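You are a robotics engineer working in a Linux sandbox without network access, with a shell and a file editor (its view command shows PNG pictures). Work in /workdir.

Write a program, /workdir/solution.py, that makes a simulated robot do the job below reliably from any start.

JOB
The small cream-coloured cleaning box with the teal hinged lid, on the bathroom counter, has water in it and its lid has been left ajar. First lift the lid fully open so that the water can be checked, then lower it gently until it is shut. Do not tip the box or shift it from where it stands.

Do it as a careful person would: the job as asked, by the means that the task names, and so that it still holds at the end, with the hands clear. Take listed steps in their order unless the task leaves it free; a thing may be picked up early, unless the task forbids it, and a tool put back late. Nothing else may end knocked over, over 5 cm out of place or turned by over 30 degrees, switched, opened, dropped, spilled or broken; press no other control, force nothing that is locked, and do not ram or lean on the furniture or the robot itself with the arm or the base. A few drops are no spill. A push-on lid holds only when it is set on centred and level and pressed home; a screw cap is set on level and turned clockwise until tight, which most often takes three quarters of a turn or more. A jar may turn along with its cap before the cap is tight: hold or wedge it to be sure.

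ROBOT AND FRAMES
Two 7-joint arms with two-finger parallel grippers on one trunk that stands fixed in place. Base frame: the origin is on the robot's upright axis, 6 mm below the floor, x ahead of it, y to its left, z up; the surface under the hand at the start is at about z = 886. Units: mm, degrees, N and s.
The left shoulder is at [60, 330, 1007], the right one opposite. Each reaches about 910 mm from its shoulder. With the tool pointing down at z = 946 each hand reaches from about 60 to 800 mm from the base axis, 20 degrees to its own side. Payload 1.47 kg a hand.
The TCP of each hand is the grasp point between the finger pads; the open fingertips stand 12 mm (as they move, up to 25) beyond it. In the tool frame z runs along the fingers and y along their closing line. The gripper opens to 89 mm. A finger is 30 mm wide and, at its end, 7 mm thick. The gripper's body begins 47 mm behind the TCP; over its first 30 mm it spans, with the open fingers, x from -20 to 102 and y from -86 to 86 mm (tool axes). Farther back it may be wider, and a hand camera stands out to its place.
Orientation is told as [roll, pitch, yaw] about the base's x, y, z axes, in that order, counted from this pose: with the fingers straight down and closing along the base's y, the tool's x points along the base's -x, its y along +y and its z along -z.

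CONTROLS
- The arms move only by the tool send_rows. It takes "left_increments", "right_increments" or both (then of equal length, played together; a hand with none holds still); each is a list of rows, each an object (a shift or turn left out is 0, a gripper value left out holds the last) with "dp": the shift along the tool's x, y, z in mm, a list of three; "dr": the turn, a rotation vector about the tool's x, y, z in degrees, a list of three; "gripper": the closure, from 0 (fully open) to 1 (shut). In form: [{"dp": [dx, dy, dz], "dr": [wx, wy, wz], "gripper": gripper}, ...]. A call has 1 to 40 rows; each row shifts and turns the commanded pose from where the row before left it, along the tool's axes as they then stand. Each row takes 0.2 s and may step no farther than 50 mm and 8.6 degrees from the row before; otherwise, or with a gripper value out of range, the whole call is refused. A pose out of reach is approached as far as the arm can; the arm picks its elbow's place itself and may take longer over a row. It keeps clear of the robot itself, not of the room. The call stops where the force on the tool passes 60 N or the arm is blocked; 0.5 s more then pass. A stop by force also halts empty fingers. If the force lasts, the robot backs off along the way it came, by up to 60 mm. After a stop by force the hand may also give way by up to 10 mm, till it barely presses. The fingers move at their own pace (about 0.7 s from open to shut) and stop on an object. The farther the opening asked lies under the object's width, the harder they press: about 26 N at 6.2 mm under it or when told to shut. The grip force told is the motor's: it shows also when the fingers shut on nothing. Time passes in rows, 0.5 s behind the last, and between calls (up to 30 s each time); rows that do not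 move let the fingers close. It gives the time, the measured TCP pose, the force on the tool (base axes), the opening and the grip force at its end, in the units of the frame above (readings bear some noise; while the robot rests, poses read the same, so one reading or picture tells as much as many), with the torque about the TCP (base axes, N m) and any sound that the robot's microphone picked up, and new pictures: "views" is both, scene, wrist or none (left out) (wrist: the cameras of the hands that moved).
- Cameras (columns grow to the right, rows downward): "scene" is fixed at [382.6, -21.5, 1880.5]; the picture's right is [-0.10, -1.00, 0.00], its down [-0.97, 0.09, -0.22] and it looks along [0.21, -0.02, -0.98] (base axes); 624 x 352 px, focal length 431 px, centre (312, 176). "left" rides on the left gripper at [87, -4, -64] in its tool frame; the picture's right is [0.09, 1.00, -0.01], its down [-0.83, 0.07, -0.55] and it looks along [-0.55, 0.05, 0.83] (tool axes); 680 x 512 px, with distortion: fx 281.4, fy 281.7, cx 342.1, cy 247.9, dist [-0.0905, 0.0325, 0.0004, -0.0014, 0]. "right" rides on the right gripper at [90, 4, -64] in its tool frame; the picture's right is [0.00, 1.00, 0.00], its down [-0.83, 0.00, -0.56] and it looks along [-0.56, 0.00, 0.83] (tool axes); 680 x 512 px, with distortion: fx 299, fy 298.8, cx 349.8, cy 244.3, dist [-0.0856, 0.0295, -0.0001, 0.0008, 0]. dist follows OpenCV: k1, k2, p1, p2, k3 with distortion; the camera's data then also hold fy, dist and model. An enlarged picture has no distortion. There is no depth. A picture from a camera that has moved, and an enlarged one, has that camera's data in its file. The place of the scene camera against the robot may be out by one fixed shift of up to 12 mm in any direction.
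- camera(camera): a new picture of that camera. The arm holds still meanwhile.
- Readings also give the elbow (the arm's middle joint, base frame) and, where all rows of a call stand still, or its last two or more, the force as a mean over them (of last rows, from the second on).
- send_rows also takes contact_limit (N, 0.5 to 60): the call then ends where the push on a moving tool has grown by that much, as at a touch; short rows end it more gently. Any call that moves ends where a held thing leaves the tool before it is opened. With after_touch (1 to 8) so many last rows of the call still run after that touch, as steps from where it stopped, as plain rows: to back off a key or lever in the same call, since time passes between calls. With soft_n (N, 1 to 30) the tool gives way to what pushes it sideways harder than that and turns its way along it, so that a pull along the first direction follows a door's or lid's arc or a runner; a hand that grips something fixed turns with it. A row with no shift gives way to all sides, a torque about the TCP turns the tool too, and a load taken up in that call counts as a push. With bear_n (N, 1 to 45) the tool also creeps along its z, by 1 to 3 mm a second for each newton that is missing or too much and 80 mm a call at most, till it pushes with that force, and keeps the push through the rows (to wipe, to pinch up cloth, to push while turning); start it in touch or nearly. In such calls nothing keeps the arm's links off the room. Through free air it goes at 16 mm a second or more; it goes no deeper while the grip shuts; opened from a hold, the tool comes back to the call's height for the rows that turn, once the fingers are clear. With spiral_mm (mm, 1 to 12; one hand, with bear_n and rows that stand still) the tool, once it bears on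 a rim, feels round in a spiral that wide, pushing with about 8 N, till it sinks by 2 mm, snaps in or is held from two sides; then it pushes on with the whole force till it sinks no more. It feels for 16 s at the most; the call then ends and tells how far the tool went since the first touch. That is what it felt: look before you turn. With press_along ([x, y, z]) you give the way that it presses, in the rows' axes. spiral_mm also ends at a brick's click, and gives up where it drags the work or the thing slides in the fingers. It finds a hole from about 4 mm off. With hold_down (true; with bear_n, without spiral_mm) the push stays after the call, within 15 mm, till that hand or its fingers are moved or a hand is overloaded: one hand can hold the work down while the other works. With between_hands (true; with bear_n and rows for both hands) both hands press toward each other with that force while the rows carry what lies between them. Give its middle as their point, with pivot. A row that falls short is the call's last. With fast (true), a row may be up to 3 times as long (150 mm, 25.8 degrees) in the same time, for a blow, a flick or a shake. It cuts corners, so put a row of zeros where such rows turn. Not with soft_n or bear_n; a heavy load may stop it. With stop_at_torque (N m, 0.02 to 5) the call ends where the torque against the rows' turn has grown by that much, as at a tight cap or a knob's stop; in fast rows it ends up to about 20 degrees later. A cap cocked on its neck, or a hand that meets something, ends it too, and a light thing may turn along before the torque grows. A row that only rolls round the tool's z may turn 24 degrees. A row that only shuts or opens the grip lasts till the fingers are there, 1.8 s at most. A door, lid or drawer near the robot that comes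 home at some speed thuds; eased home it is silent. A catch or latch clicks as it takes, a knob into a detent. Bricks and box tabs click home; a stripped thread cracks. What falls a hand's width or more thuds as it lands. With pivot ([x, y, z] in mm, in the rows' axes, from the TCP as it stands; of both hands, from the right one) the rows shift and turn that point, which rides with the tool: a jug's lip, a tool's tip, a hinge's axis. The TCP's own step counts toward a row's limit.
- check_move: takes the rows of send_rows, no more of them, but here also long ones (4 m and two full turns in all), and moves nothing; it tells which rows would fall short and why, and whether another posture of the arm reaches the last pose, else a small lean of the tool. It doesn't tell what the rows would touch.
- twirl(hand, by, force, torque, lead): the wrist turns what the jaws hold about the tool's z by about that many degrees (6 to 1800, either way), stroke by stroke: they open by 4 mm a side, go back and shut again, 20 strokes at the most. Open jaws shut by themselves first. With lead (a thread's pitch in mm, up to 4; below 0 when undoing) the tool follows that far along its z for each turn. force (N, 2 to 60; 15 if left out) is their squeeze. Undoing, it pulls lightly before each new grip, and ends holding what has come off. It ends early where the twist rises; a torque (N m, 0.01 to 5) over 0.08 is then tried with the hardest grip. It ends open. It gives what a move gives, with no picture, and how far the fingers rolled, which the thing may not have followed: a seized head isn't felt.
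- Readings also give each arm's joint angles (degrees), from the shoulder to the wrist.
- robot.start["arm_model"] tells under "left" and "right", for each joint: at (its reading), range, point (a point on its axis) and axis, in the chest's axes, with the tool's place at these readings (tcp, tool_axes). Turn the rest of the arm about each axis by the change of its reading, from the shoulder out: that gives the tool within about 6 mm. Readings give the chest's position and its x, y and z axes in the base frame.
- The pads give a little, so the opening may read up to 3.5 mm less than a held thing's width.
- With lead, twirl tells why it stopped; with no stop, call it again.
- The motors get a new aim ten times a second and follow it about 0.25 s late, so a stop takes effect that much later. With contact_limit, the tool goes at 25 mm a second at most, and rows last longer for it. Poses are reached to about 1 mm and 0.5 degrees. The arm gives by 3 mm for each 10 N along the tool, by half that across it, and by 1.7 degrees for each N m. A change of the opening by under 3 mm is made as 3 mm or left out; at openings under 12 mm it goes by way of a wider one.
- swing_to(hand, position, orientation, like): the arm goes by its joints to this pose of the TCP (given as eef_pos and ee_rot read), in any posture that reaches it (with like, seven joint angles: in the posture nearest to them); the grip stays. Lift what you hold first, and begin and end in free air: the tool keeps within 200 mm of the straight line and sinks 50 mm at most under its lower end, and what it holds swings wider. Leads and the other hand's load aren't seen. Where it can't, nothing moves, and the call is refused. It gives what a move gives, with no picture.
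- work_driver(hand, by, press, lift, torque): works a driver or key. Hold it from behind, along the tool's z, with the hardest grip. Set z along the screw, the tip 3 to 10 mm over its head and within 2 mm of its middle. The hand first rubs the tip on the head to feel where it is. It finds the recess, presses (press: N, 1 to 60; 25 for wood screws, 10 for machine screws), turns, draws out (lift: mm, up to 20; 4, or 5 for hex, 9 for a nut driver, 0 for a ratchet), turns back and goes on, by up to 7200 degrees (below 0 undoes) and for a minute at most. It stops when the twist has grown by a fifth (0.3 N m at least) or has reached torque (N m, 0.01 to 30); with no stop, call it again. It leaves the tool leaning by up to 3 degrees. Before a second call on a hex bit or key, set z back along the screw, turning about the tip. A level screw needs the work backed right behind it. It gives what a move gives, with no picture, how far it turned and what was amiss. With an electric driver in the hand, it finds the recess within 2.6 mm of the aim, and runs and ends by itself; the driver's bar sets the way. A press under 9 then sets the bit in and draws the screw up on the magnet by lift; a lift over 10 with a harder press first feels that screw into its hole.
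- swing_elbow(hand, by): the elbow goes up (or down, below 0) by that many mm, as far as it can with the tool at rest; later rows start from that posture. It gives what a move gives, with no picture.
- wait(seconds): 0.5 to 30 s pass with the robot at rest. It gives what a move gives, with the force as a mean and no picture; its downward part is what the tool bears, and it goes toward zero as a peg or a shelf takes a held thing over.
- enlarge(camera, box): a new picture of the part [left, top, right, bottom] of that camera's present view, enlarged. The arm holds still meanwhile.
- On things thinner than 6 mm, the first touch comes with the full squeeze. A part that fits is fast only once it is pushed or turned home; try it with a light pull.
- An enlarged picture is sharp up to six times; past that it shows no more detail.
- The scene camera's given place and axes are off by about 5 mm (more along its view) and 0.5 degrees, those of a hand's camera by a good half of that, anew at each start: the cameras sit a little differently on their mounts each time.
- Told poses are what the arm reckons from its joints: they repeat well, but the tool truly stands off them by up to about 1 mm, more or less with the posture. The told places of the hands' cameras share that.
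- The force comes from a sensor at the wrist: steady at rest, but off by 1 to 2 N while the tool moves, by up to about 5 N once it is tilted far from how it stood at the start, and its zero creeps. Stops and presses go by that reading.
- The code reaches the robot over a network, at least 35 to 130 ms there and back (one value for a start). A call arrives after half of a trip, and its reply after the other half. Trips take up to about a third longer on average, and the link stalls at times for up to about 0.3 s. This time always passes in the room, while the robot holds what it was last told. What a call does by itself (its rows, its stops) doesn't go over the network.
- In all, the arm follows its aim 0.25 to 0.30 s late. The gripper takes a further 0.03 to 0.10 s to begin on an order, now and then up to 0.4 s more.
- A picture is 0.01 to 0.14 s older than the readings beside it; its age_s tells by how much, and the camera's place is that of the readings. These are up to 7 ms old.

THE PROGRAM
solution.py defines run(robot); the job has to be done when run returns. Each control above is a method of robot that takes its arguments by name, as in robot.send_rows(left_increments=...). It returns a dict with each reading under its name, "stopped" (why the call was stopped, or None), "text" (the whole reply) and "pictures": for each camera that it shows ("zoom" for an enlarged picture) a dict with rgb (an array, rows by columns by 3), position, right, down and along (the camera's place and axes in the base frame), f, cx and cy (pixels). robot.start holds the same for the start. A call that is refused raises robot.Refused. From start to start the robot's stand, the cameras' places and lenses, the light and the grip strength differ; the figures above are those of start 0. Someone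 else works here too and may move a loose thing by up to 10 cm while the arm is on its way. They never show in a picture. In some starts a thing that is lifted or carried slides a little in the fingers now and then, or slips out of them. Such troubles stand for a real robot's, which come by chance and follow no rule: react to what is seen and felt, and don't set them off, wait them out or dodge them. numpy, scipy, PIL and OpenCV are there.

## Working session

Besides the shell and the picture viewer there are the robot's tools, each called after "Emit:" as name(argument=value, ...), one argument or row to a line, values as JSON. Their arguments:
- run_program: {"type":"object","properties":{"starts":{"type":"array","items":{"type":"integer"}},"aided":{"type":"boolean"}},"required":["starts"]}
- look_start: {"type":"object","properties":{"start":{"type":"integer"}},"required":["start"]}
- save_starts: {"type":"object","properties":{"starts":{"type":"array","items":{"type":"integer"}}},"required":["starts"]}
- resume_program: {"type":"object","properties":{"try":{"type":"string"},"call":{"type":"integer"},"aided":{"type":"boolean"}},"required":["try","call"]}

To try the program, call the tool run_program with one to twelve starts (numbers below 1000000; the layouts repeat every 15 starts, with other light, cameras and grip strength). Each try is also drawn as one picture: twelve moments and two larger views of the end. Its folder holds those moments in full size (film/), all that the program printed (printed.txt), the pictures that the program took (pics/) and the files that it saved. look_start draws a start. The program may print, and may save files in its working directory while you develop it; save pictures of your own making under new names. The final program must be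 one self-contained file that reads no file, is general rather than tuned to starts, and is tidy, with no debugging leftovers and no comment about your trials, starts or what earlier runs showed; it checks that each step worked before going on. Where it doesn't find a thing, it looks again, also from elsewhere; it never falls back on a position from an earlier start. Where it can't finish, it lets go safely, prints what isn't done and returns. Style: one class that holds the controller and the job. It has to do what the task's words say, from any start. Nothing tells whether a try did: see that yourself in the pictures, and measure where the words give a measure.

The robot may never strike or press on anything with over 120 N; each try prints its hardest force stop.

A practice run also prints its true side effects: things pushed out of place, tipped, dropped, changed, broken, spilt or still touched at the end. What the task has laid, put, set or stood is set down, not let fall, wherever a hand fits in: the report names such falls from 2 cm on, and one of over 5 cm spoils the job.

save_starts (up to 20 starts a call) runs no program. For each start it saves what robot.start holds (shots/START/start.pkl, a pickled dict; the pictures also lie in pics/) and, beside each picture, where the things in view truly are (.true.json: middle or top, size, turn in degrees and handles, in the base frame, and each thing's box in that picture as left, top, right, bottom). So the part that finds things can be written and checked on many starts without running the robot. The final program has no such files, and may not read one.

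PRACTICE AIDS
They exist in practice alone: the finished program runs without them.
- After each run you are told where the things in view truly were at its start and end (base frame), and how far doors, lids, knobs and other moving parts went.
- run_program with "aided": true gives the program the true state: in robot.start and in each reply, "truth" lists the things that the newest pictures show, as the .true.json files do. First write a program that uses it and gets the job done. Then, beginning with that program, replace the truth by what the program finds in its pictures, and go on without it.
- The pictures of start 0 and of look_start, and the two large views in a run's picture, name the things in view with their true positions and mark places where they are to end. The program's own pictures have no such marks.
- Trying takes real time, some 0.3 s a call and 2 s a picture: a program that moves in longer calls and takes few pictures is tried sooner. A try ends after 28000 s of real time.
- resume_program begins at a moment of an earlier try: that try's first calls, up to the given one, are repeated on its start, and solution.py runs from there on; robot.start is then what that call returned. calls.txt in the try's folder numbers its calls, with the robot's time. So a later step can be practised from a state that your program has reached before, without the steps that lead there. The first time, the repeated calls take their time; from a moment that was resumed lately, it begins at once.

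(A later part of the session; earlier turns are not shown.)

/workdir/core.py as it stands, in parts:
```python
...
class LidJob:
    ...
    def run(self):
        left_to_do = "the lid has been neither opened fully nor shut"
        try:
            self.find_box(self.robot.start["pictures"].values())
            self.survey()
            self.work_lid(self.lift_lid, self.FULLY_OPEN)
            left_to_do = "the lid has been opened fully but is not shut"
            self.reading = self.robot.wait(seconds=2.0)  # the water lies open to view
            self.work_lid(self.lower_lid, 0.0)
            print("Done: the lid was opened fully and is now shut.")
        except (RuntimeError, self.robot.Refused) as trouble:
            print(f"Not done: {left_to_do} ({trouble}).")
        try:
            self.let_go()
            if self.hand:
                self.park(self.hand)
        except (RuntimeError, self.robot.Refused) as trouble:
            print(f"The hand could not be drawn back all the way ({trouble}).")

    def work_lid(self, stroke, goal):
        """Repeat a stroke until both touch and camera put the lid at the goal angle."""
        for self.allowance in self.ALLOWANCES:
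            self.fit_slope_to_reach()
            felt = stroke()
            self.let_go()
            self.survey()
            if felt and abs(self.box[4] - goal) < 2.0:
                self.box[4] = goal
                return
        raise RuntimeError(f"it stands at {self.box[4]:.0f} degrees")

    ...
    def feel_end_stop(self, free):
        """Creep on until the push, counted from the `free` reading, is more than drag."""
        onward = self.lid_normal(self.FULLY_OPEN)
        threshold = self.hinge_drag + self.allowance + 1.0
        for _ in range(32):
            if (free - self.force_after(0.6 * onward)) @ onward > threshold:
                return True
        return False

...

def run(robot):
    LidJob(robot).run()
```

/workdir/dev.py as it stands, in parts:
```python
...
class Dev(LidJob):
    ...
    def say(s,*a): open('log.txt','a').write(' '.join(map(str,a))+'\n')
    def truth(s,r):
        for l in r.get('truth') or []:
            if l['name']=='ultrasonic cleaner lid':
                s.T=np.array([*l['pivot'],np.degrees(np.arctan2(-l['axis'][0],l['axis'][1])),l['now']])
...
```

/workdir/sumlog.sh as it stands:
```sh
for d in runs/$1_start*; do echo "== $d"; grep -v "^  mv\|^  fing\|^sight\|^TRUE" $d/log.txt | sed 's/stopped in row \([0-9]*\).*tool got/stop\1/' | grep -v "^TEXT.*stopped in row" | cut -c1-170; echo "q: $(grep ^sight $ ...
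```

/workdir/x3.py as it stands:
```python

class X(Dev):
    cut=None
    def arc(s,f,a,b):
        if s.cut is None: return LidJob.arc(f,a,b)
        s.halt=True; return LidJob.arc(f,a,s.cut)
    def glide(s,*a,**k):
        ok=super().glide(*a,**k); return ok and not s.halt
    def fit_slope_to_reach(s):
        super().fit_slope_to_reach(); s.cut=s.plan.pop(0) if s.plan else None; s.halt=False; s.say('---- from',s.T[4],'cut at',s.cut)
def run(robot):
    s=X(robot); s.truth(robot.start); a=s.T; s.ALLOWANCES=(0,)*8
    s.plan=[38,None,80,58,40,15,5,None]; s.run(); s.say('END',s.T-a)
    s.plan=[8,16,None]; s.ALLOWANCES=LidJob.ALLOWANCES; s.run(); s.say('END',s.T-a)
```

Emit:
run_program(
  starts=[47,48,49,53,55,57,58,59],
  aided=true,
)

```text
start 47: the program ran to its end; ended at 111 s after 59 calls; force stops 0; side effects: none; picture: runs/019_start47/film.png
truly, at the start (base frame, mm): ultrasonic cleaner lid middle [638.0, 61.0, 1020.0], turned to 25.0 degrees (shut 0.0, open 98.0); dental retainer middle [465.0, 201.0, 889.0], turned 10.0 degrees; spectacles middle [457.0, 69.0, 905.0], turned -106.0 degrees; silver bangle middle [481.0, -88.0, 888.0], turned 10.0 degrees; toothbrush middle [412.0, 363.0, 892.0], turned -105.0 degrees; tablet middle [449.0, -189.0, 890.0], turned 15.0 degrees; ultrasonic cleaner start button middle [548.0, 4.0, 931.0], slid to -0.0 (shut 0.0, open 3.0); tablet middle [443.0, -214.0, 890.0], turned -93.0 degrees; pill dish middle [452.0, -202.0, 890.0], turned 15.0 degrees; ultraviolet steriliser start button middle [559.0, 274.0, 916.0], slid to -0.0 (shut 0.0, open 3.0); tablet middle [466.0, -206.0, 890.0], turned 123.0 degrees; toothbrush middle [489.0, 370.0, 892.0], turned -100.0 degrees; rinsing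 cup middle [472.0, -304.0, 924.0], turned -31.0 degrees; facial steamer switch middle [570.0, -215.0, 929.0], slid to 0.0 (shut 0.0, open 12.0); steriliser lid middle [623.0, 360.0, 934.0], turned to -0.0 degrees (shut 0.0, open 100.0)
truly, at the end (base frame, mm): ultrasonic cleaner lid middle [633.0, 61.0, 993.0], turned to -0.0 degrees (shut 0.0, open 98.0); rinsing cup middle [472.0, -304.0, 924.0], turned -31.0 degrees; toothbrush middle [412.0, 363.0, 892.0], turned -105.0 degrees; tablet middle [443.0, -214.0, 890.0], turned -93.0 degrees; toothbrush middle [489.0, 370.0, 892.0], turned -100.0 degrees; pill dish middle [452.0, -202.0, 890.0], turned 15.0 degrees; tablet middle [449.0, -189.0, 890.0], turned 15.0 degrees; tablet middle [466.0, -206.0, 890.0], turned 123.0 degrees; dental retainer middle [465.0, 201.0, 889.0], turned 10.0 degrees; ultraviolet steriliser start button middle [559.0, 274.0, 916.0], slid to -0.0 (shut 0.0, open 3.0); facial steamer switch middle [570.0, -215.0, 929.0], slid to 0.0 (shut 0.0, open 12.0); tooth mug middle [495.0, 558.0, 929.0], turned 1.0 degrees; steriliser lid middle [623.0, 360.0, 934.0], turned to -0.0 degrees (shut 0.0, open 100.0)
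truly, parts that move: ultrasonic cleaner lid turns from 0 (shut) to 98 (open) degrees: 25 at the start, -0 to 98 on the way, -0 at the end; ultrasonic cleaner start button slides from 0 (shut) to 3 (open) mm: -0 at the start, -0 to -0 on the way, -0 at the end; ultraviolet steriliser start button slides from 0 (shut) to 3 (open) mm: -0 at the start, -0 to -0 on the way, -0 at the end; facial steamer switch slides from 0 (shut) to 12 (open) mm: 0 at the start, 0 to 0 on the way, 0 at the end; steriliser lid turns from 0 (shut) to 100 (open) degrees: -0 at the start, -0 to -0 on the way, -0 at the end; heat guard spray pump slides from 0 (shut) to 6 (open) mm: -0 at the start, -0 to -0 on the way, -0 at the end; face wash bottle flip lid turns from 0 (shut) to 150 (open) degrees: -0 at the start, -0 to -0 on the way, -0 at the end
Done: the lid was opened fully and is now shut.

start 48: the program ran to its end; ended at 121 s after 66 calls; force stops 0; side effects: none; picture: runs/019_start48/film.png
truly, at the start (base frame, mm): ultrasonic cleaner lid middle [707.0, -10.0, 1024.0], turned to 25.0 degrees (shut 0.0, open 98.0); spectacles middle [518.0, -30.0, 909.0], turned -54.0 degrees; dental retainer middle [536.0, 79.0, 893.0], turned -34.0 degrees; ultrasonic cleaner start button middle [617.0, -67.0, 935.0], slid to -0.0 (shut 0.0, open 3.0); silver bangle middle [577.0, -168.0, 892.0], turned 1.0 degrees; tablet middle [549.0, -288.0, 894.0], turned -139.0 degrees; ultraviolet steriliser start button middle [629.0, 203.0, 920.0], slid to -0.0 (shut 0.0, open 3.0); tablet middle [570.0, -275.0, 894.0], turned -31.0 degrees; pill dish middle [564.0, -286.0, 894.0], turned -31.0 degrees; toothbrush middle [523.0, 312.0, 896.0], turned -105.0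 degrees; tablet middle [570.0, -298.0, 894.0], turned 77.0 degrees; facial steamer switch middle [639.0, -286.0, 933.0], slid to 0.0 (shut 0.0, open 12.0); toothbrush middle [578.0, 297.0, 896.0], turned -87.0 degrees
truly, at the end (base frame, mm): ultrasonic cleaner lid middle [702.0, -11.0, 997.0], turned to -0.0 degrees (shut 0.0, open 98.0); toothbrush middle [523.0, 312.0, 896.0], turned -105.0 degrees; tablet middle [549.0, -288.0, 894.0], turned -139.0 degrees; tooth mug middle [565.0, 487.0, 938.0], turned 1.0 degrees; rinsing cup middle [594.0, -390.0, 924.0], turned 4.0 degrees; pill dish middle [564.0, -286.0, 894.0], turned -31.0 degrees; tablet middle [570.0, -298.0, 894.0], turned 77.0 degrees; tablet middle [570.0, -275.0, 894.0], turned -31.0 degrees; toothbrush middle [578.0, 297.0, 896.0], turned -87.0 degrees
truly, parts that move: ultrasonic cleaner lid turns from 0 (shut) to 98 (open) degrees: 25 at the start, -0 to 98 on the way, -0 at the end; ultrasonic cleaner start button slides from 0 (shut) to 3 (open) mm: -0 at the start, -0 to -0 on the way, -0 at the end; ultraviolet steriliser start button slides from 0 (shut) to 3 (open) mm: -0 at the start, -0 to -0 on the way, -0 at the end; facial steamer switch slides from 0 (shut) to 12 (open) mm: 0 at the start, 0 to 0 on the way, 0 at the end; face wash bottle flip lid turns from 0 (shut) to 150 (open) degrees: -0 at the start, -0 to -0 on the way, -0 at the end; heat guard spray pump slides from 0 (shut) to 6 (open) mm: -0 at the start, -0 to -0 on the way, -0 at the end; steriliser lid turns from 0 (shut) to 100 (open) degrees: -0 at the start, -0 to -0 on the way, -0 at the end
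Done: the lid was opened fully and is now shut.

start 49: the program ran to its end; ended at 115 s after 62 calls; force stops 0; side effects: none; picture: runs/019_start49/film.png
truly, at the start (base frame, mm): ultrasonic cleaner lid middle [657.0, 44.0, 1007.0], turned to 25.0 degrees (shut 0.0, open 98.0); spectacles middle [476.0, 35.0, 892.0], turned -64.0 degrees; dental retainer middle [487.0, 186.0, 876.0], turned -26.0 degrees; ultrasonic cleaner start button middle [564.0, -8.0, 918.0], slid to -0.0 (shut 0.0, open 3.0); ultraviolet steriliser start button middle [589.0, 261.0, 903.0], slid to -0.0 (shut 0.0, open 3.0); toothbrush middle [473.0, 349.0, 879.0], turned -77.0 degrees; ultrasonic cleaner middle [628.0, 45.0, 924.0], turned -92.0 degrees; tablet middle [460.0, -209.0, 878.0], turned -3.0 degrees; tablet middle [446.0, -232.0, 878.0], turned -111.0 degrees; pill dish middle [459.0, -222.0, 877.0], turned -3.0 degrees; tablet middle [471.0, -231.0, 878.0], turned 105.0 degrees; silver bangle middle [520.0, -107.0, 875.0], turned -2.0 degrees; toothbrush middle [543.0, 358.0, 879.0], turned -90.0 degrees; ultraviolet steriliser plug middle [768.0, 211.0, 1026.0], turned -92.0 degrees
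truly, at the end (base frame, mm): ultrasonic cleaner lid middle [653.0, 44.0, 980.0], turned to -0.0 degrees (shut 0.0, open 98.0); rinsing cup middle [486.0, -359.0, 908.0], turned -47.0 degrees; tablet middle [446.0, -232.0, 878.0], turned -111.0 degrees; toothbrush middle [473.0, 349.0, 879.0], turned -77.0 degrees; pill dish middle [459.0, -222.0, 877.0], turned -3.0 degrees; tablet middle [471.0, -231.0, 878.0], turned 105.0 degrees; tablet middle [460.0, -209.0, 878.0], turned -3.0 degrees; facial steamer switch middle [576.0, -228.0, 916.0], slid to 0.0 (shut 0.0, open 12.0); dental retainer middle [487.0, 186.0, 876.0], turned -26.0 degrees; toothbrush middle [543.0, 358.0, 879.0], turned -90.0 degrees
truly, parts that move: ultrasonic cleaner lid turns from 0 (shut) to 98 (open) degrees: 25 at the start, -0 to 98 on the way, -0 at the end; ultrasonic cleaner start button slides from 0 (shut) to 3 (open) mm: -0 at the start, -0 to -0 on the way, -0 at the end; ultraviolet steriliser start button slides from 0 (shut) to 3 (open) mm: -0 at the start, -0 to -0 on the way, -0 at the end; facial steamer switch slides from 0 (shut) to 12 (open) mm: 0 at the start, 0 to 0 on the way, 0 at the end; face wash bottle flip lid turns from 0 (shut) to 150 (open) degrees: -0 at the start, -0 to -0 on the way, -0 at the end; heat guard spray pump slides from 0 (shut) to 6 (open) mm: -0 at the start, -0 to -0 on the way, -0 at the end; steriliser lid turns from 0 (shut) to 100 (open) degrees: -0 at the start, -0 to -0 on the way, -0 at the end
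Done: the lid was opened fully and is now shut.

start 53: the program ran to its end; ended at 122 s after 64 calls; force stops 0; side effects: none; picture: runs/019_start53/film.png
truly, at the start (base frame, mm): ultrasonic cleaner lid middle [666.0, 72.0, 1009.0], turned to 25.0 degrees (shut 0.0, open 98.0); tablet middle [481.0, -218.0, 879.0], turned 53.0 degrees; pill dish middle [491.0, -225.0, 879.0], turned 53.0 degrees; tablet middle [492.0, -240.0, 879.0], turned -55.0 degrees; tablet middle [504.0, -221.0, 879.0], turned 161.0 degrees; spectacles middle [506.0, 34.0, 894.0], turned -95.0 degrees; ultrasonic cleaner start button middle [581.0, 7.0, 921.0], slid to -0.0 (shut 0.0, open 3.0); rinsing cup middle [573.0, -281.0, 911.0], turned 45.0 degrees; silver bangle middle [568.0, -99.0, 878.0], turned 14.0 degrees; facial steamer switch middle [624.0, -209.0, 918.0], slid to 0.0 (shut 0.0, open 12.0)
truly, at the end (base frame, mm): ultrasonic cleaner lid middle [661.0, 71.0, 983.0], turned to -0.0 degrees (shut 0.0, open 98.0); toothbrush middle [444.0, 331.0, 882.0], turned -71.0 degrees; toothbrush middle [508.0, 366.0, 882.0], turned -81.0 degrees; toothbrush head middle [617.0, 579.0, 1081.0], turned -83.0 degrees; tablet middle [492.0, -240.0, 879.0], turned -55.0 degrees; tablet middle [481.0, -218.0, 879.0], turned 53.0 degrees; pill dish middle [491.0, -225.0, 879.0], turned 53.0 degrees; ultraviolet steriliser start button middle [567.0, 277.0, 906.0], slid to -0.0 (shut 0.0, open 3.0); tablet middle [504.0, -221.0, 879.0], turned 161.0 degrees; rinsing cup middle [573.0, -281.0, 911.0], turned 45.0 degrees; tooth mug middle [476.0, 553.0, 919.0], turned 7.0 degrees
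truly, parts that move: ultrasonic cleaner lid turns from 0 (shut) to 98 (open) degrees: 25 at the start, -0 to 98 on the way, -0 at the end; ultrasonic cleaner start button slides from 0 (shut) to 3 (open) mm: -0 at the start, -0 to -0 on the way, -0 at the end; facial steamer switch slides from 0 (shut) to 12 (open) mm: 0 at the start, 0 to 0 on the way, 0 at the end; face wash bottle flip lid turns from 0 (shut) to 150 (open) degrees: -0 at the start, -0 to -0 on the way, -0 at the end; ultraviolet steriliser start button slides from 0 (shut) to 3 (open) mm: -0 at the start, -0 to -0 on the way, -0 at the end; hand lotion pump bottle pump slides from 0 (shut) to 12 (open) mm: -0 at the start, -0 to -0 on the way, -0 at the end; heat guard spray pump slides from 0 (shut) to 6 (open) mm: -0 at the start, -0 to -0 on the way, -0 at the end; steriliser lid turns from 0 (shut) to 100 (open) degrees: -0 at the start, -0 to -0 on the way, -0 at the end
Done: the lid was opened fully and is now shut.

start 55: the program ran to its end; ended at 114 s after 61 calls; force stops 0; side effects: none; picture: runs/019_start55/film.png
truly, at the start (base frame, mm): ultrasonic cleaner lid middle [669.0, 79.0, 1011.0], turned to 25.0 degrees (shut 0.0, open 98.0); silver bangle middle [531.0, -92.0, 879.0], turned 10.0 degrees; tablet middle [513.0, -177.0, 881.0], turned -5.0 degrees; tablet middle [499.0, -197.0, 881.0], turned -113.0 degrees; pill dish middle [512.0, -189.0, 880.0], turned -5.0 degrees; ultrasonic cleaner start button middle [582.0, 17.0, 922.0], slid to -0.0 (shut 0.0, open 3.0); tablet middle [522.0, -198.0, 881.0], turned 103.0 degrees; spectacles middle [489.0, 84.0, 896.0], turned -61.0 degrees; facial steamer switch middle [616.0, -200.0, 920.0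], slid to 0.0 (shut 0.0, open 12.0); rinsing cup middle [520.0, -336.0, 913.0], turned 22.0 degrees; facial steamer middle [669.0, -182.0, 961.0], turned -86.0 degrees; ultrasonic cleaner plug middle [784.0, -53.0, 1030.0], turned -86.0 degrees; ultrasonic cleaner middle [639.0, 77.0, 928.0], turned -86.0 degrees
truly, at the end (base frame, mm): ultrasonic cleaner lid middle [664.0, 79.0, 984.0], turned to -0.0 degrees (shut 0.0, open 98.0); rinsing cup middle [520.0, -336.0, 913.0], turned 22.0 degrees; toothbrush middle [490.0, 413.0, 883.0], turned -83.0 degrees; toothbrush middle [523.0, 379.0, 883.0], turned -84.0 degrees; dental retainer middle [501.0, 221.0, 880.0], turned 36.0 degrees; ultraviolet steriliser start button middle [579.0, 288.0, 907.0], slid to -0.0 (shut 0.0, open 3.0); tablet middle [499.0, -197.0, 881.0], turned -113.0 degrees; toothbrush head middle [640.0, 588.0, 1082.0], turned -86.0 degrees; pill dish middle [512.0, -189.0, 880.0], turned -5.0 degrees; tablet middle [522.0, -198.0, 881.0], turned 103.0 degrees; tooth mug middle [499.0, 568.0, 926.0], turned 4.0 degrees
truly, parts that move: ultrasonic cleaner lid turns from 0 (shut) to 98 (open) degrees: 25 at the start, -0 to 98 on the way, -0 at the end; ultrasonic cleaner start button slides from 0 (shut) to 3 (open) mm: -0 at the start, -0 to -0 on the way, -0 at the end; facial steamer switch slides from 0 (shut) to 12 (open) mm: 0 at the start, 0 to 0 on the way, 0 at the end; ultraviolet steriliser start button slides from 0 (shut) to 3 (open) mm: -0 at the start, -0 to -0 on the way, -0 at the end; steriliser lid turns from 0 (shut) to 100 (open) degrees: -0 at the start, -0 to -0 on the way, -0 at the end; heat guard spray pump slides from 0 (shut) to 6 (open) mm: -0 at the start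, -0 to -0 on the way, -0 at the end; face wash bottle flip lid turns from 0 (shut) to 150 (open) degrees: -0 at the start, -0 to -0 on the way, -0 at the end
Done: the lid was opened fully and is now shut.

start 57: the program ran to its end; ended at 114 s after 62 calls; force stops 0; side effects: none; picture: runs/019_start57/film.png
truly, at the start (base frame, mm): ultrasonic cleaner lid middle [663.0, 80.0, 1021.0], turned to 25.0 degrees (shut 0.0, open 98.0); spectacles middle [500.0, 76.0, 906.0], turned -73.0 degrees; tablet middle [497.0, -161.0, 891.0], turned 41.0 degrees; dental retainer middle [469.0, 232.0, 890.0], turned -4.0 degrees; ultrasonic cleaner start button middle [575.0, 19.0, 932.0], slid to -0.0 (shut 0.0, open 3.0); pill dish middle [505.0, -171.0, 891.0], turned 41.0 degrees; tablet middle [503.0, -187.0, 891.0], turned -67.0 degrees; silver bangle middle [540.0, -84.0, 889.0], turned 4.0 degrees; tablet middle [520.0, -170.0, 891.0], turned 149.0 degrees; toothbrush middle [457.0, 386.0, 893.0], turned -83.0 degrees; ultraviolet steriliser start button middle [574.0, 290.0, 917.0], slid to -0.0 (shut 0.0, open 3.0); facial steamer switch middle [608.0, -198.0, 930.0], slid to 0.0 (shut 0.0, open 12.0)
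truly, at the end (base frame, mm): ultrasonic cleaner lid middle [658.0, 80.0, 994.0], turned to -0.0 degrees (shut 0.0, open 98.0); toothbrush middle [457.0, 386.0, 893.0], turned -83.0 degrees; dental retainer middle [469.0, 232.0, 890.0], turned -4.0 degrees; toothbrush middle [519.0, 381.0, 893.0], turned -84.0 degrees; ultraviolet steriliser start button middle [574.0, 290.0, 917.0], slid to -0.0 (shut 0.0, open 3.0); rinsing cup middle [577.0, -301.0, 922.0], turned 5.0 degrees; tablet middle [503.0, -187.0, 891.0], turned -67.0 degrees; toothbrush head middle [637.0, 589.0, 1092.0], turned -86.0 degrees; tablet middle [497.0, -161.0, 891.0], turned 41.0 degrees; pill dish middle [505.0, -171.0, 891.0], turned 41.0 degrees; tooth mug middle [496.0, 570.0, 933.0], turned 4.0 degrees; tablet middle [520.0, -170.0, 891.0], turned 149.0 degrees
truly, parts that move: ultrasonic cleaner lid turns from 0 (shut) to 98 (open) degrees: 25 at the start, -0 to 98 on the way, -0 at the end; ultrasonic cleaner start button slides from 0 (shut) to 3 (open) mm: -0 at the start, -0 to -0 on the way, -0 at the end; ultraviolet steriliser start button slides from 0 (shut) to 3 (open) mm: -0 at the start, -0 to -0 on the way, -0 at the end; facial steamer switch slides from 0 (shut) to 12 (open) mm: 0 at the start, 0 to 0 on the way, 0 at the end; steriliser lid turns from 0 (shut) to 100 (open) degrees: -0 at the start, -0 to -0 on the way, -0 at the end; heat guard spray pump slides from 0 (shut) to 6 (open) mm: -0 at the start, -0 to -0 on the way, -0 at the end; face wash bottle flip lid turns from 0 (shut) to 150 (open) degrees: -0 at the start, -0 to -0 on the way, -0 at the end
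Done: the lid was opened fully and is now shut.

start 58: the program ran to its end; ended at 109 s after 60 calls; force stops 0; side effects: none; picture: runs/019_start58/film.png
truly, at the start (base frame, mm): ultrasonic cleaner lid middle [659.0, 132.0, 1013.0], turned to 25.0 degrees (shut 0.0, open 98.0); spectacles middle [478.0, 57.0, 898.0], turned -109.0 degrees; ultrasonic cleaner start button middle [574.0, 67.0, 924.0], slid to -0.0 (shut 0.0, open 3.0); silver bangle middle [543.0, -37.0, 881.0], turned 6.0 degrees; tablet middle [524.0, -147.0, 883.0], turned 16.0 degrees; tablet middle [519.0, -171.0, 883.0], turned -92.0 degrees; pill dish middle [527.0, -158.0, 882.0], turned 16.0 degrees; tablet middle [540.0, -162.0, 883.0], turned 124.0 degrees; rinsing cup middle [515.0, -254.0, 918.0], turned 22.0 degrees; facial steamer switch middle [615.0, -149.0, 922.0], slid to 0.0 (shut 0.0, open 12.0); dental retainer middle [493.0, 274.0, 882.0], turned -9.0 degrees
truly, at the end (base frame, mm): ultrasonic cleaner lid middle [654.0, 131.0, 986.0], turned to -0.0 degrees (shut 0.0, open 98.0); rinsing cup middle [515.0, -254.0, 918.0], turned 22.0 degrees; toothbrush middle [461.0, 402.0, 885.0], turned -90.0 degrees; dental retainer middle [493.0, 274.0, 882.0], turned -9.0 degrees; ultraviolet steriliser start button middle [561.0, 337.0, 909.0], slid to -0.0 (shut 0.0, open 3.0); toothbrush middle [502.0, 426.0, 885.0], turned -82.0 degrees
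truly, parts that move: ultrasonic cleaner lid turns from 0 (shut) to 98 (open) degrees: 25 at the start, -0 to 98 on the way, -0 at the end; ultrasonic cleaner start button slides from 0 (shut) to 3 (open) mm: -0 at the start, -0 to -0 on the way, -0 at the end; facial steamer switch slides from 0 (shut) to 12 (open) mm: 0 at the start, 0 to 0 on the way, 0 at the end; heat guard spray pump slides from 0 (shut) to 6 (open) mm: -0 at the start, -0 to -0 on the way, -0 at the end; ultraviolet steriliser start button slides from 0 (shut) to 3 (open) mm: -0 at the start, -0 to -0 on the way, -0 at the end; steriliser lid turns from 0 (shut) to 100 (open) degrees: -0 at the start, -0 to -0 on the way, -0 at the end; face wash bottle flip lid turns from 0 (shut) to 150 (open) degrees: -0 at the start, -0 to -0 on the way, -0 at the end
Done: the lid was opened fully and is now shut.

start 59: the program ran to its end; ended at 111 s after 61 calls; force stops 0; side effects: none; picture: runs/019_start59/film.png
truly, at the start (base frame, mm): ultrasonic cleaner lid middle [649.0, 126.0, 1007.0], turned to 25.0 degrees (shut 0.0, open 98.0); spectacles middle [482.0, 81.0, 892.0], turned -86.0 degrees; ultrasonic cleaner start button middle [565.0, 61.0, 918.0], slid to -0.0 (shut 0.0, open 3.0); silver bangle middle [535.0, -43.0, 875.0], turned 7.0 degrees; facial steamer switch middle [608.0, -155.0, 916.0], slid to 0.0 (shut 0.0, open 12.0); tablet middle [532.0, -207.0, 877.0], turned -127.0 degrees; tablet middle [550.0, -190.0, 877.0], turned -19.0 degrees; pill dish middle [546.0, -202.0, 877.0], turned -19.0 degrees; tablet middle [555.0, -213.0, 877.0], turned 89.0 degrees; ultrasonic cleaner plug middle [770.0, -1.0, 1026.0], turned -83.0 degrees; facial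 steamer middle [660.0, -134.0, 957.0], turned -83.0 degrees; ultrasonic cleaner middle [620.0, 123.0, 924.0], turned -83.0 degrees; rinsing cup middle [597.0, -272.0, 908.0], turned -32.0 degrees
truly, at the end (base frame, mm): ultrasonic cleaner lid middle [644.0, 126.0, 980.0], turned to -0.0 degrees (shut 0.0, open 98.0); toothbrush middle [429.0, 357.0, 880.0], turned -40.0 degrees; ultraviolet steriliser start button middle [550.0, 331.0, 903.0], slid to -0.0 (shut 0.0, open 3.0); toothbrush middle [491.0, 420.0, 880.0], turned -81.0 degrees; dental retainer middle [484.0, 225.0, 876.0], turned 64.0 degrees
truly, parts that move: ultrasonic cleaner lid turns from 0 (shut) to 98 (open) degrees: 25 at the start, -0 to 98 on the way, -0 at the end; ultrasonic cleaner start button slides from 0 (shut) to 3 (open) mm: -0 at the start, -0 to -0 on the way, -0 at the end; facial steamer switch slides from 0 (shut) to 12 (open) mm: 0 at the start, 0 to 0 on the way, 0 at the end; heat guard spray pump slides from 0 (shut) to 6 (open) mm: -0 at the start, -0 to -0 on the way, -0 at the end; face wash bottle flip lid turns from 0 (shut) to 150 (open) degrees: -0 at the start, -0 to -0 on the way, -0 at the end; ultraviolet steriliser start button slides from 0 (shut) to 3 (open) mm: -0 at the start, -0 to -0 on the way, -0 at the end; steriliser lid turns from 0 (shut) to 100 (open) degrees: -0 at the start, -0 to -0 on the way, -0 at the end
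Done: the lid was opened fully and is now shut.
```

```bash
cd /workdir && bash sumlog.sh 019 | grep -v "INPLACE True"
```

```text
== runs/019_start47
SURVEY [ 2.2  0.3  4.  -0.1 -0.6] scale 1.0 slope 45.0 left 9.2
FEEL True 0.0 [ 0.1  0.   0.4  0.3  0.2 -0.2 -0.2  0.1  0.1  0.   0.   0.1  0.9  4.4] went 8.4
SURVEY [ 2.7  0.4  2.8 -0.1 -0.5] scale 1.0 slope 45.0 left 64.8
SEAT stopped in row 25  [0.  0.1 7.6] [111.8, 14.1, -84.1, 114.9, -2.4, 38.1, -146.1]
SURVEY [ 1.7  0.3  4.4 -0.1 -0.4] scale 1.0 slope 45.0 left 106.3
END [  0.   0.   0.   0. -25.]
q: 0.92 0.91 0.89 0.93 0.91 0.9 0.93 
== runs/019_start48
MOVE FAILED None [ -0.7 -11.8  -0.2] [49.2, 39.9, -31.0, 24.0, 9.6, 99.7, -149.6] [0.3, -0.4, 0.2]
SURVEY [ 1.2  0.7  2.4 -0.3 -0.5] scale 1.0 slope 45.0 right 9.3
FEEL True 0.6 [0.6 0.4 0.3 0.6 0.2 0.4 0.3 0.8 0.6 0.8 0.8 0.4 0.3 0.5 0.4 0.7 4.3] went 9.6
SURVEY [ 1.3  0.6  1.8 -0.3 -1.1] scale 1.0 slope 39.0 right 72.1
SEAT stopped in row 32  [ 1.4 -0.3  6.7] [59.9, 20.2, -31.7, 94.7, -7.1, 42.1, -144.4]
SURVEY [ 0.9  0.5  1.7 -0.3 -0.4] scale 1.0 slope 39.0 right 116.2
END [  0.   0.   0.   0. -25.]
q: 0.95 0.92 0.9 0.94 0.92 0.91 0.88 
== runs/019_start49
SURVEY [ 0.1  0.9  2.1  0.5 -0.1] scale 1.0 slope 45.0 left 10.2
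FEEL True 0.15 [0.3 0.4 0.2 0.5 0.6 0.4 0.4 0.3 0.4 0.4 0.2 0.4 0.2 0.4 0.4 0.3 2.1] went 10.6
SURVEY [0.8 0.8 0.5 0.5 0. ] scale 1.0 slope 45.0 left 70.6
SEAT stopped in row 23  [-0.6 -0.2  8.3] [45.3, 6.5, -13.7, 111.8, -22.1, 37.7, -134.5]
SURVEY [0.1 0.2 1.  0.3 0.1] scale 1.0 slope 45.0 left 110.9
END [  0.   0.   0.   0. -25.]
q: 0.89 0.94 0.88 0.93 0.92 0.87 0.92 
== runs/019_start53
SURVEY [-0.2  4.2 -1.3  0.8  0.1] scale 1.0 slope 45.0 left 11.4
FEEL True 0.2 [0.4 0.3 0.6 0.5 0.7 0.3 0.3 0.6 0.5 0.4 0.5 0.4 0.4 0.3 0.1 0.2 0.1 0.2 3.8] went 11.6
SURVEY [ 0.1  4.3 -1.9  0.8 -0.6] scale 1.0 slope 45.0 left 75.1
SEAT stopped in row 27  [1.  0.4 8.6] [40.5, 7.3, -10.1, 109.9, -25.6, 41.4, -125.8]
SURVEY [-0.5  3.6 -1.8  0.7  0.3] scale 1.0 slope 45.0 left 117.6
END [  0.   0.   0.   0. -25.]
q: 0.91 0.92 0.92 0.93 0.93 0.87 0.94 
== runs/019_start55
SURVEY [ 1.  -0.2  2.8  0.4 -0.5] scale 1.0 slope 45.0 left 11.4
FEEL True 0.12 [0.3 0.2 0.1 0.2 0.4 0.2 0.3 0.2 0.1 0.2 0.3 0.2 0.2 0.1 0.2 2.5] went 10.3
SURVEY [ 1.3 -0.6  1.6  0.3 -0.8] scale 1.0 slope 45.0 left 68.2
SEAT stopped in row 29  [-1.4 -0.5  7. ] [41.5, 6.3, -12.2, 111.1, -23.6, 39.5, -130.8]
SURVEY [ 0.9 -0.6  2.1  0.3 -0.2] scale 1.0 slope 45.0 left 109.9
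END [  0.   0.   0.   0. -25.]
q: 0.87 0.9 0.92 0.93 0.94 0.94 0.94 
== runs/019_start57
SURVEY [ 0.4  1.2  1.8  0.3 -0.1] scale 1.0 slope 45.0 left 9.4
FEEL True 1.25 [1.9 1.9 1.4 1.8 1.8 1.9 1.9 2.1 2.  2.  2.  2.  1.9 1.9 1.9 1.9 3.3] went 10.0
SURVEY [ 0.3  1.2  1.5  0.2 -1.1] scale 1.0 slope 45.0 left 69.0
SEAT stopped in row 27  [-1.1 -0.1  7.2] [56.8, 5.0, -27.7, 111.5, -21.1, 41.0, -132.3]
SURVEY [ 0.2  1.   1.2  0.2 -0. ] scale 1.0 slope 45.0 left 110.3
END [  0.   0.   0.   0. -25.]
q: 0.86 0.93 0.92 0.9 0.91 0.86 0.9 
== runs/019_start58
SURVEY [ 1.3  1.1  1.7 -0.6 -0.2] scale 1.0 slope 45.0 left 9.5
FEEL True 0.0 [ 0.   0.   0.  -0.1  0.4  0.3  0.2  0.3  0.2  0.2  0.2  0.1  0.3  0.2  2.4] went 8.2
SURVEY [ 1.5  1.3  1.2 -0.6 -1.2] scale 1.0 slope 45.0 left 64.5
SEAT stopped in row 30  [0.8 0.3 6.7] [54.9, 0.5, -30.0, 118.0, -24.7, 37.7, -132.8]
SURVEY [ 0.7  0.6  1.5 -0.6 -0.1] scale 1.0 slope 45.0 left 105.9
END [  0.   0.   0.   0. -25.]
q: 0.93 0.93 0.94 0.93 0.91 0.86 0.84 
== runs/019_start59
SURVEY [ 1.  -1.1  1.5 -0.8 -0.2] scale 1.0 slope 45.0 left 10.1
FEEL True 0.27 [0.4 0.7 0.6 0.5 0.5 0.6 0.5 0.5 0.4 0.6 0.6 0.5 0.4 0.6 0.5 2.5] went 9.4
SURVEY [ 1.5 -0.7  0.2 -0.7 -0.5] scale 1.0 slope 45.0 left 66.6
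SEAT stopped in row 25  [-0.1 -0.7  8.2] [42.0, -0.3, -15.6, 119.5, -26.2, 37.7, -130.1]
SURVEY [ 0.8 -0.9  0.6 -0.7 -0. ] scale 1.0 slope 45.0 left 108.0
END [  0.   0.   0.   0. -25.]
q: 0.92 0.92 0.9 0.93 0.93 0.86 0.84 
```

```bash
cd /workdir && grep -h TRUE runs/019_*/log.txt | cut -c1-100 | head -3; python3 - <<'EOF'
s=open('core.py').read()
def rep(a,b):
    global s
    assert s.count(a)==1,(a,s.count(a)); s=s.replace(a,b)
rep("threshold = self.hinge_drag + self.allowance + 1.0","threshold = 1.3 * self.hinge_drag + self.allowance + 1.0")
rep("self.work_lid(self.lift_lid, self.FULLY_OPEN)","self.work_lid(self.lift_lid, self.FULLY_OPEN, tolerance=3.0)")
rep("self.work_lid(self.lower_lid, 0.0)","self.work_lid(self.lower_lid, 0.0, tolerance=1.5)")
rep("def work_lid(self, stroke, goal):","def work_lid(self, stroke, goal, tolerance):")
rep("abs(self.box[4] - goal) < 2.0","abs(self.box[4] - goal) < tolerance")
open('core.py','w').write(s)
x=open('x3.py').read()
x=x[:x.index('def run(robot)')]+'''        if s.wrong: w=s.wrong.pop(0); s.box[:2]+=w; s.say('belief off by',w)
def run(robot):
    s=X(robot); s.truth(robot.start); a=s.T; pics=robot.start['pictures']; robot.start['pictures']={}
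    s.plan=[]; s.wrong=[(-60,70),(20,-30),(0,0),(-40,60)]; s.run(); s.say('END',s.T-a)
    robot.start['pictures']=pics; s.plan=[8,16,None]; s.run(); s.say('END',s.T-a)
'''
open('x3.py','w').write(x)
EOF
cat core.py dev.py x3.py > solution.py; python3 -c "import solution"
```

```text
TRUE [(98.0, [696.0, 62.0, 995.0], None, None), (None, None, 0, [884.0, 990.0])]
TRUE [(98.0, [765.0, -9.0, 999.0], None, None), (None, None, 0, [888.0, 993.0])]
TRUE [(98.0, [715.0, 42.0, 982.0], None, None), (None, None, 0, [871.0, 976.0])]
```

Emit:
run_program(
  starts=[57],
  aided=true,
)

```text
start 57: the program ran to its end; ended at 330 s after 202 calls; force stops 0; side effects: none; picture: runs/020_start57/film.png
truly, at the start (base frame, mm): ultrasonic cleaner lid middle [663.0, 80.0, 1021.0], turned to 25.0 degrees (shut 0.0, open 98.0); spectacles middle [500.0, 76.0, 906.0], turned -73.0 degrees; tablet middle [497.0, -161.0, 891.0], turned 41.0 degrees; dental retainer middle [469.0, 232.0, 890.0], turned -4.0 degrees; ultrasonic cleaner start button middle [575.0, 19.0, 932.0], slid to -0.0 (shut 0.0, open 3.0); pill dish middle [505.0, -171.0, 891.0], turned 41.0 degrees; tablet middle [503.0, -187.0, 891.0], turned -67.0 degrees; silver bangle middle [540.0, -84.0, 889.0], turned 4.0 degrees; tablet middle [520.0, -170.0, 891.0], turned 149.0 degrees; toothbrush middle [457.0, 386.0, 893.0], turned -83.0 degrees; ultraviolet steriliser start button middle [574.0, 290.0, 917.0], slid to -0.0 (shut 0.0, open 3.0); facial steamer switch middle [608.0, -198.0, 930.0], slid to 0.0 (shut 0.0, open 12.0)
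truly, at the end (base frame, mm): ultrasonic cleaner lid middle [658.0, 80.0, 994.0], turned to -0.0 degrees (shut 0.0, open 98.0); toothbrush middle [457.0, 386.0, 893.0], turned -83.0 degrees; dental retainer middle [469.0, 232.0, 890.0], turned -4.0 degrees; toothbrush middle [519.0, 381.0, 893.0], turned -84.0 degrees; ultraviolet steriliser start button middle [574.0, 290.0, 917.0], slid to -0.0 (shut 0.0, open 3.0); rinsing cup middle [577.0, -301.0, 922.0], turned 5.0 degrees; tablet middle [503.0, -187.0, 891.0], turned -67.0 degrees; tablet middle [497.0, -161.0, 891.0], turned 41.0 degrees; toothbrush head middle [637.0, 589.0, 1092.0], turned -86.0 degrees; pill dish middle [505.0, -171.0, 891.0], turned 41.0 degrees; tooth mug middle [496.0, 570.0, 933.0], turned 4.0 degrees; tablet middle [520.0, -170.0, 891.0], turned 149.0 degrees
truly, parts that move: ultrasonic cleaner lid turns from 0 (shut) to 98 (open) degrees: 25 at the start, -0 to 98 on the way, -0 at the end; ultrasonic cleaner start button slides from 0 (shut) to 3 (open) mm: -0 at the start, -0 to -0 on the way, -0 at the end; ultraviolet steriliser start button slides from 0 (shut) to 3 (open) mm: -0 at the start, -0 to -0 on the way, -0 at the end; facial steamer switch slides from 0 (shut) to 12 (open) mm: 0 at the start, 0 to 0 on the way, 0 at the end; heat guard spray pump slides from 0 (shut) to 6 (open) mm: -0 at the start, -0 to -0 on the way, -0 at the end; face wash bottle flip lid turns from 0 (shut) to 150 (open) degrees: -0 at the start, -0 to -0 on the way, -0 at the end; steriliser lid turns from 0 (shut) to 100 (open) degrees: -0 at the start, -0 to -0 on the way, -0 at the end
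Done: the lid was opened fully and is now shut.
Done: the lid was opened fully and is now shut.
```

```bash
cd /workdir && bash sumlog.sh 020
```

```text
== runs/020_start57
SURVEY [ 0.2  1.4  2.1  0.3 -0.1] scale 1.0 slope 45.0 left 13.8
---- from 25.0 cut at None
belief off by (-60, 70)
INPLACE False [17.4 -5.3  1.3] [27. 40.  0.  0.]
SURVEY [ 0.3  2.2  2.4  0.4 -0.2] scale 1.0 slope 45.0 left 24.0
---- from 25.0 cut at None
belief off by (20, -30)
INPLACE False [-30.7   0.9  -2.5] [43. 23.  0.  0.]
SURVEY [ 0.1  0.8  1.8  0.3 -0.1] scale 1.0 slope 45.0 left 33.9
---- from 25.0 cut at None
belief off by (0, 0)
INPLACE True [-0.2 -0.3 -0.9] [24. 49. 84. 83.]
FEEL True 1.84 [1.6 1.7 1.8 1.9 1.8 1.8 1.4 1.8 1.8 1.7 1.8 1.8 1.8 1.8 1.9 1.8 3.3 4.9] went 11.1
SURVEY [ 0.2  1.2  1.4  0.2 -0.8] scale 1.0 slope 45.0 left 95.8
---- from 98.0 cut at None
belief off by (-40, 60)
INPLACE False [-4.4  0.6 46.4] [ 0. 47.  0.  0.]
SURVEY [ 0.4  1.9  1.9  0.3 -1. ] scale 1.0 slope 45.0 left 109.1
---- from 98.0 cut at None
INPLACE True [-0.2 -2.5 -0.2] [45. 91.  0.  0.]
SEAT stopped in row 29  [-0.5  0.2  6.9] [49.2, 4.5, -19.8, 111.9, -23.4, 40.5, -131.1]
SURVEY [ 0.4  1.1  0.9  0.2 -0.1] scale 1.0 slope 45.0 left 149.2
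END [  0.   0.   0.   0. -25.]
SURVEY [ 0.3  0.8  1.2  0.2 -0.1] scale 1.0 slope 45.0 left 161.6
---- from -0.0 cut at 8
INPLACE True [-3.2 -0.1  1.5] [49. 92. 68. 79.]
MOVE FAILED stop7 [-3.9 -0.2 -4.5] [46.6, -1.5, -14.7, 125.9, -58.7, 29.7, -97.8] [-1.5, -1.9, -0.9]
SURVEY [ 0.7  1.2  1.2  0.3 -0.1] scale 1.0 slope 45.0 left 182.5
---- from 5.8 cut at 16
INPLACE True [-0.5 -0.6 -0.2] [60. 58. 88. 96.]
MOVE FAILED stop6 [-11.7  -0.1 -13.9] [46.0, -1.5, -14.3, 125.5, -58.1, 29.8, -98.9] [-1.3, -1.6, -1.0]
SURVEY [0.6 1.1 1.3 0.3 0. ] scale 1.0 slope 45.0 left 201.8
---- from 8.1 cut at None
INPLACE True [-0.4 -0.2 -0.6] [46. 47. 89. 96.]
MOVE FAILED stop6 [-100.    -8.   -98.5] [45.4, -1.3, -13.7, 124.6, -56.7, 30.2, -100.2] [-1.2, -1.6, -1.3]
SURVEY [ 0.6  1.3  1.5  0.3 -0. ] scale 1.0 slope 45.0 left 220.9
---- from 10.9 cut at None
INPLACE True [-0.6 -0.4 -0.3] [ 38.  50.  88. 100.]
FEEL True 1.84 [1.9 1.9 2.  2.  2.  2.1 2.2 2.1 2.1 2.  2.  1.9 1.9 1.4 1.9 1.9 3.5 5. ] went 10.5
SURVEY [ 0.7  1.   1.6  0.3 -1. ] scale 1.0 slope 45.0 left 283.6
---- from 98.0 cut at None
INPLACE True [-1.4 -1.7 -0.1] [46. 93.  0.  0.]
SEAT stopped in row 29  [-0.9  1.1  7.1] [45.1, 4.5, -15.5, 111.6, -23.4, 41.0, -130.9]
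SURVEY [ 0.6  1.   1.2  0.3 -0.1] scale 1.0 slope 45.0 left 325.6
END [  0.   0.   0.   0. -25.]
q: 0 0.9 0.94 0.93 0.93 0.9 0.94 0.88 0.9 0.92 0.84 0.96 0.86 0.88 0.86 0.88 0.9 0.88 0.9 0.91 0.9 0.93 0.92 0.91 0.92 0.87 0.86 
```

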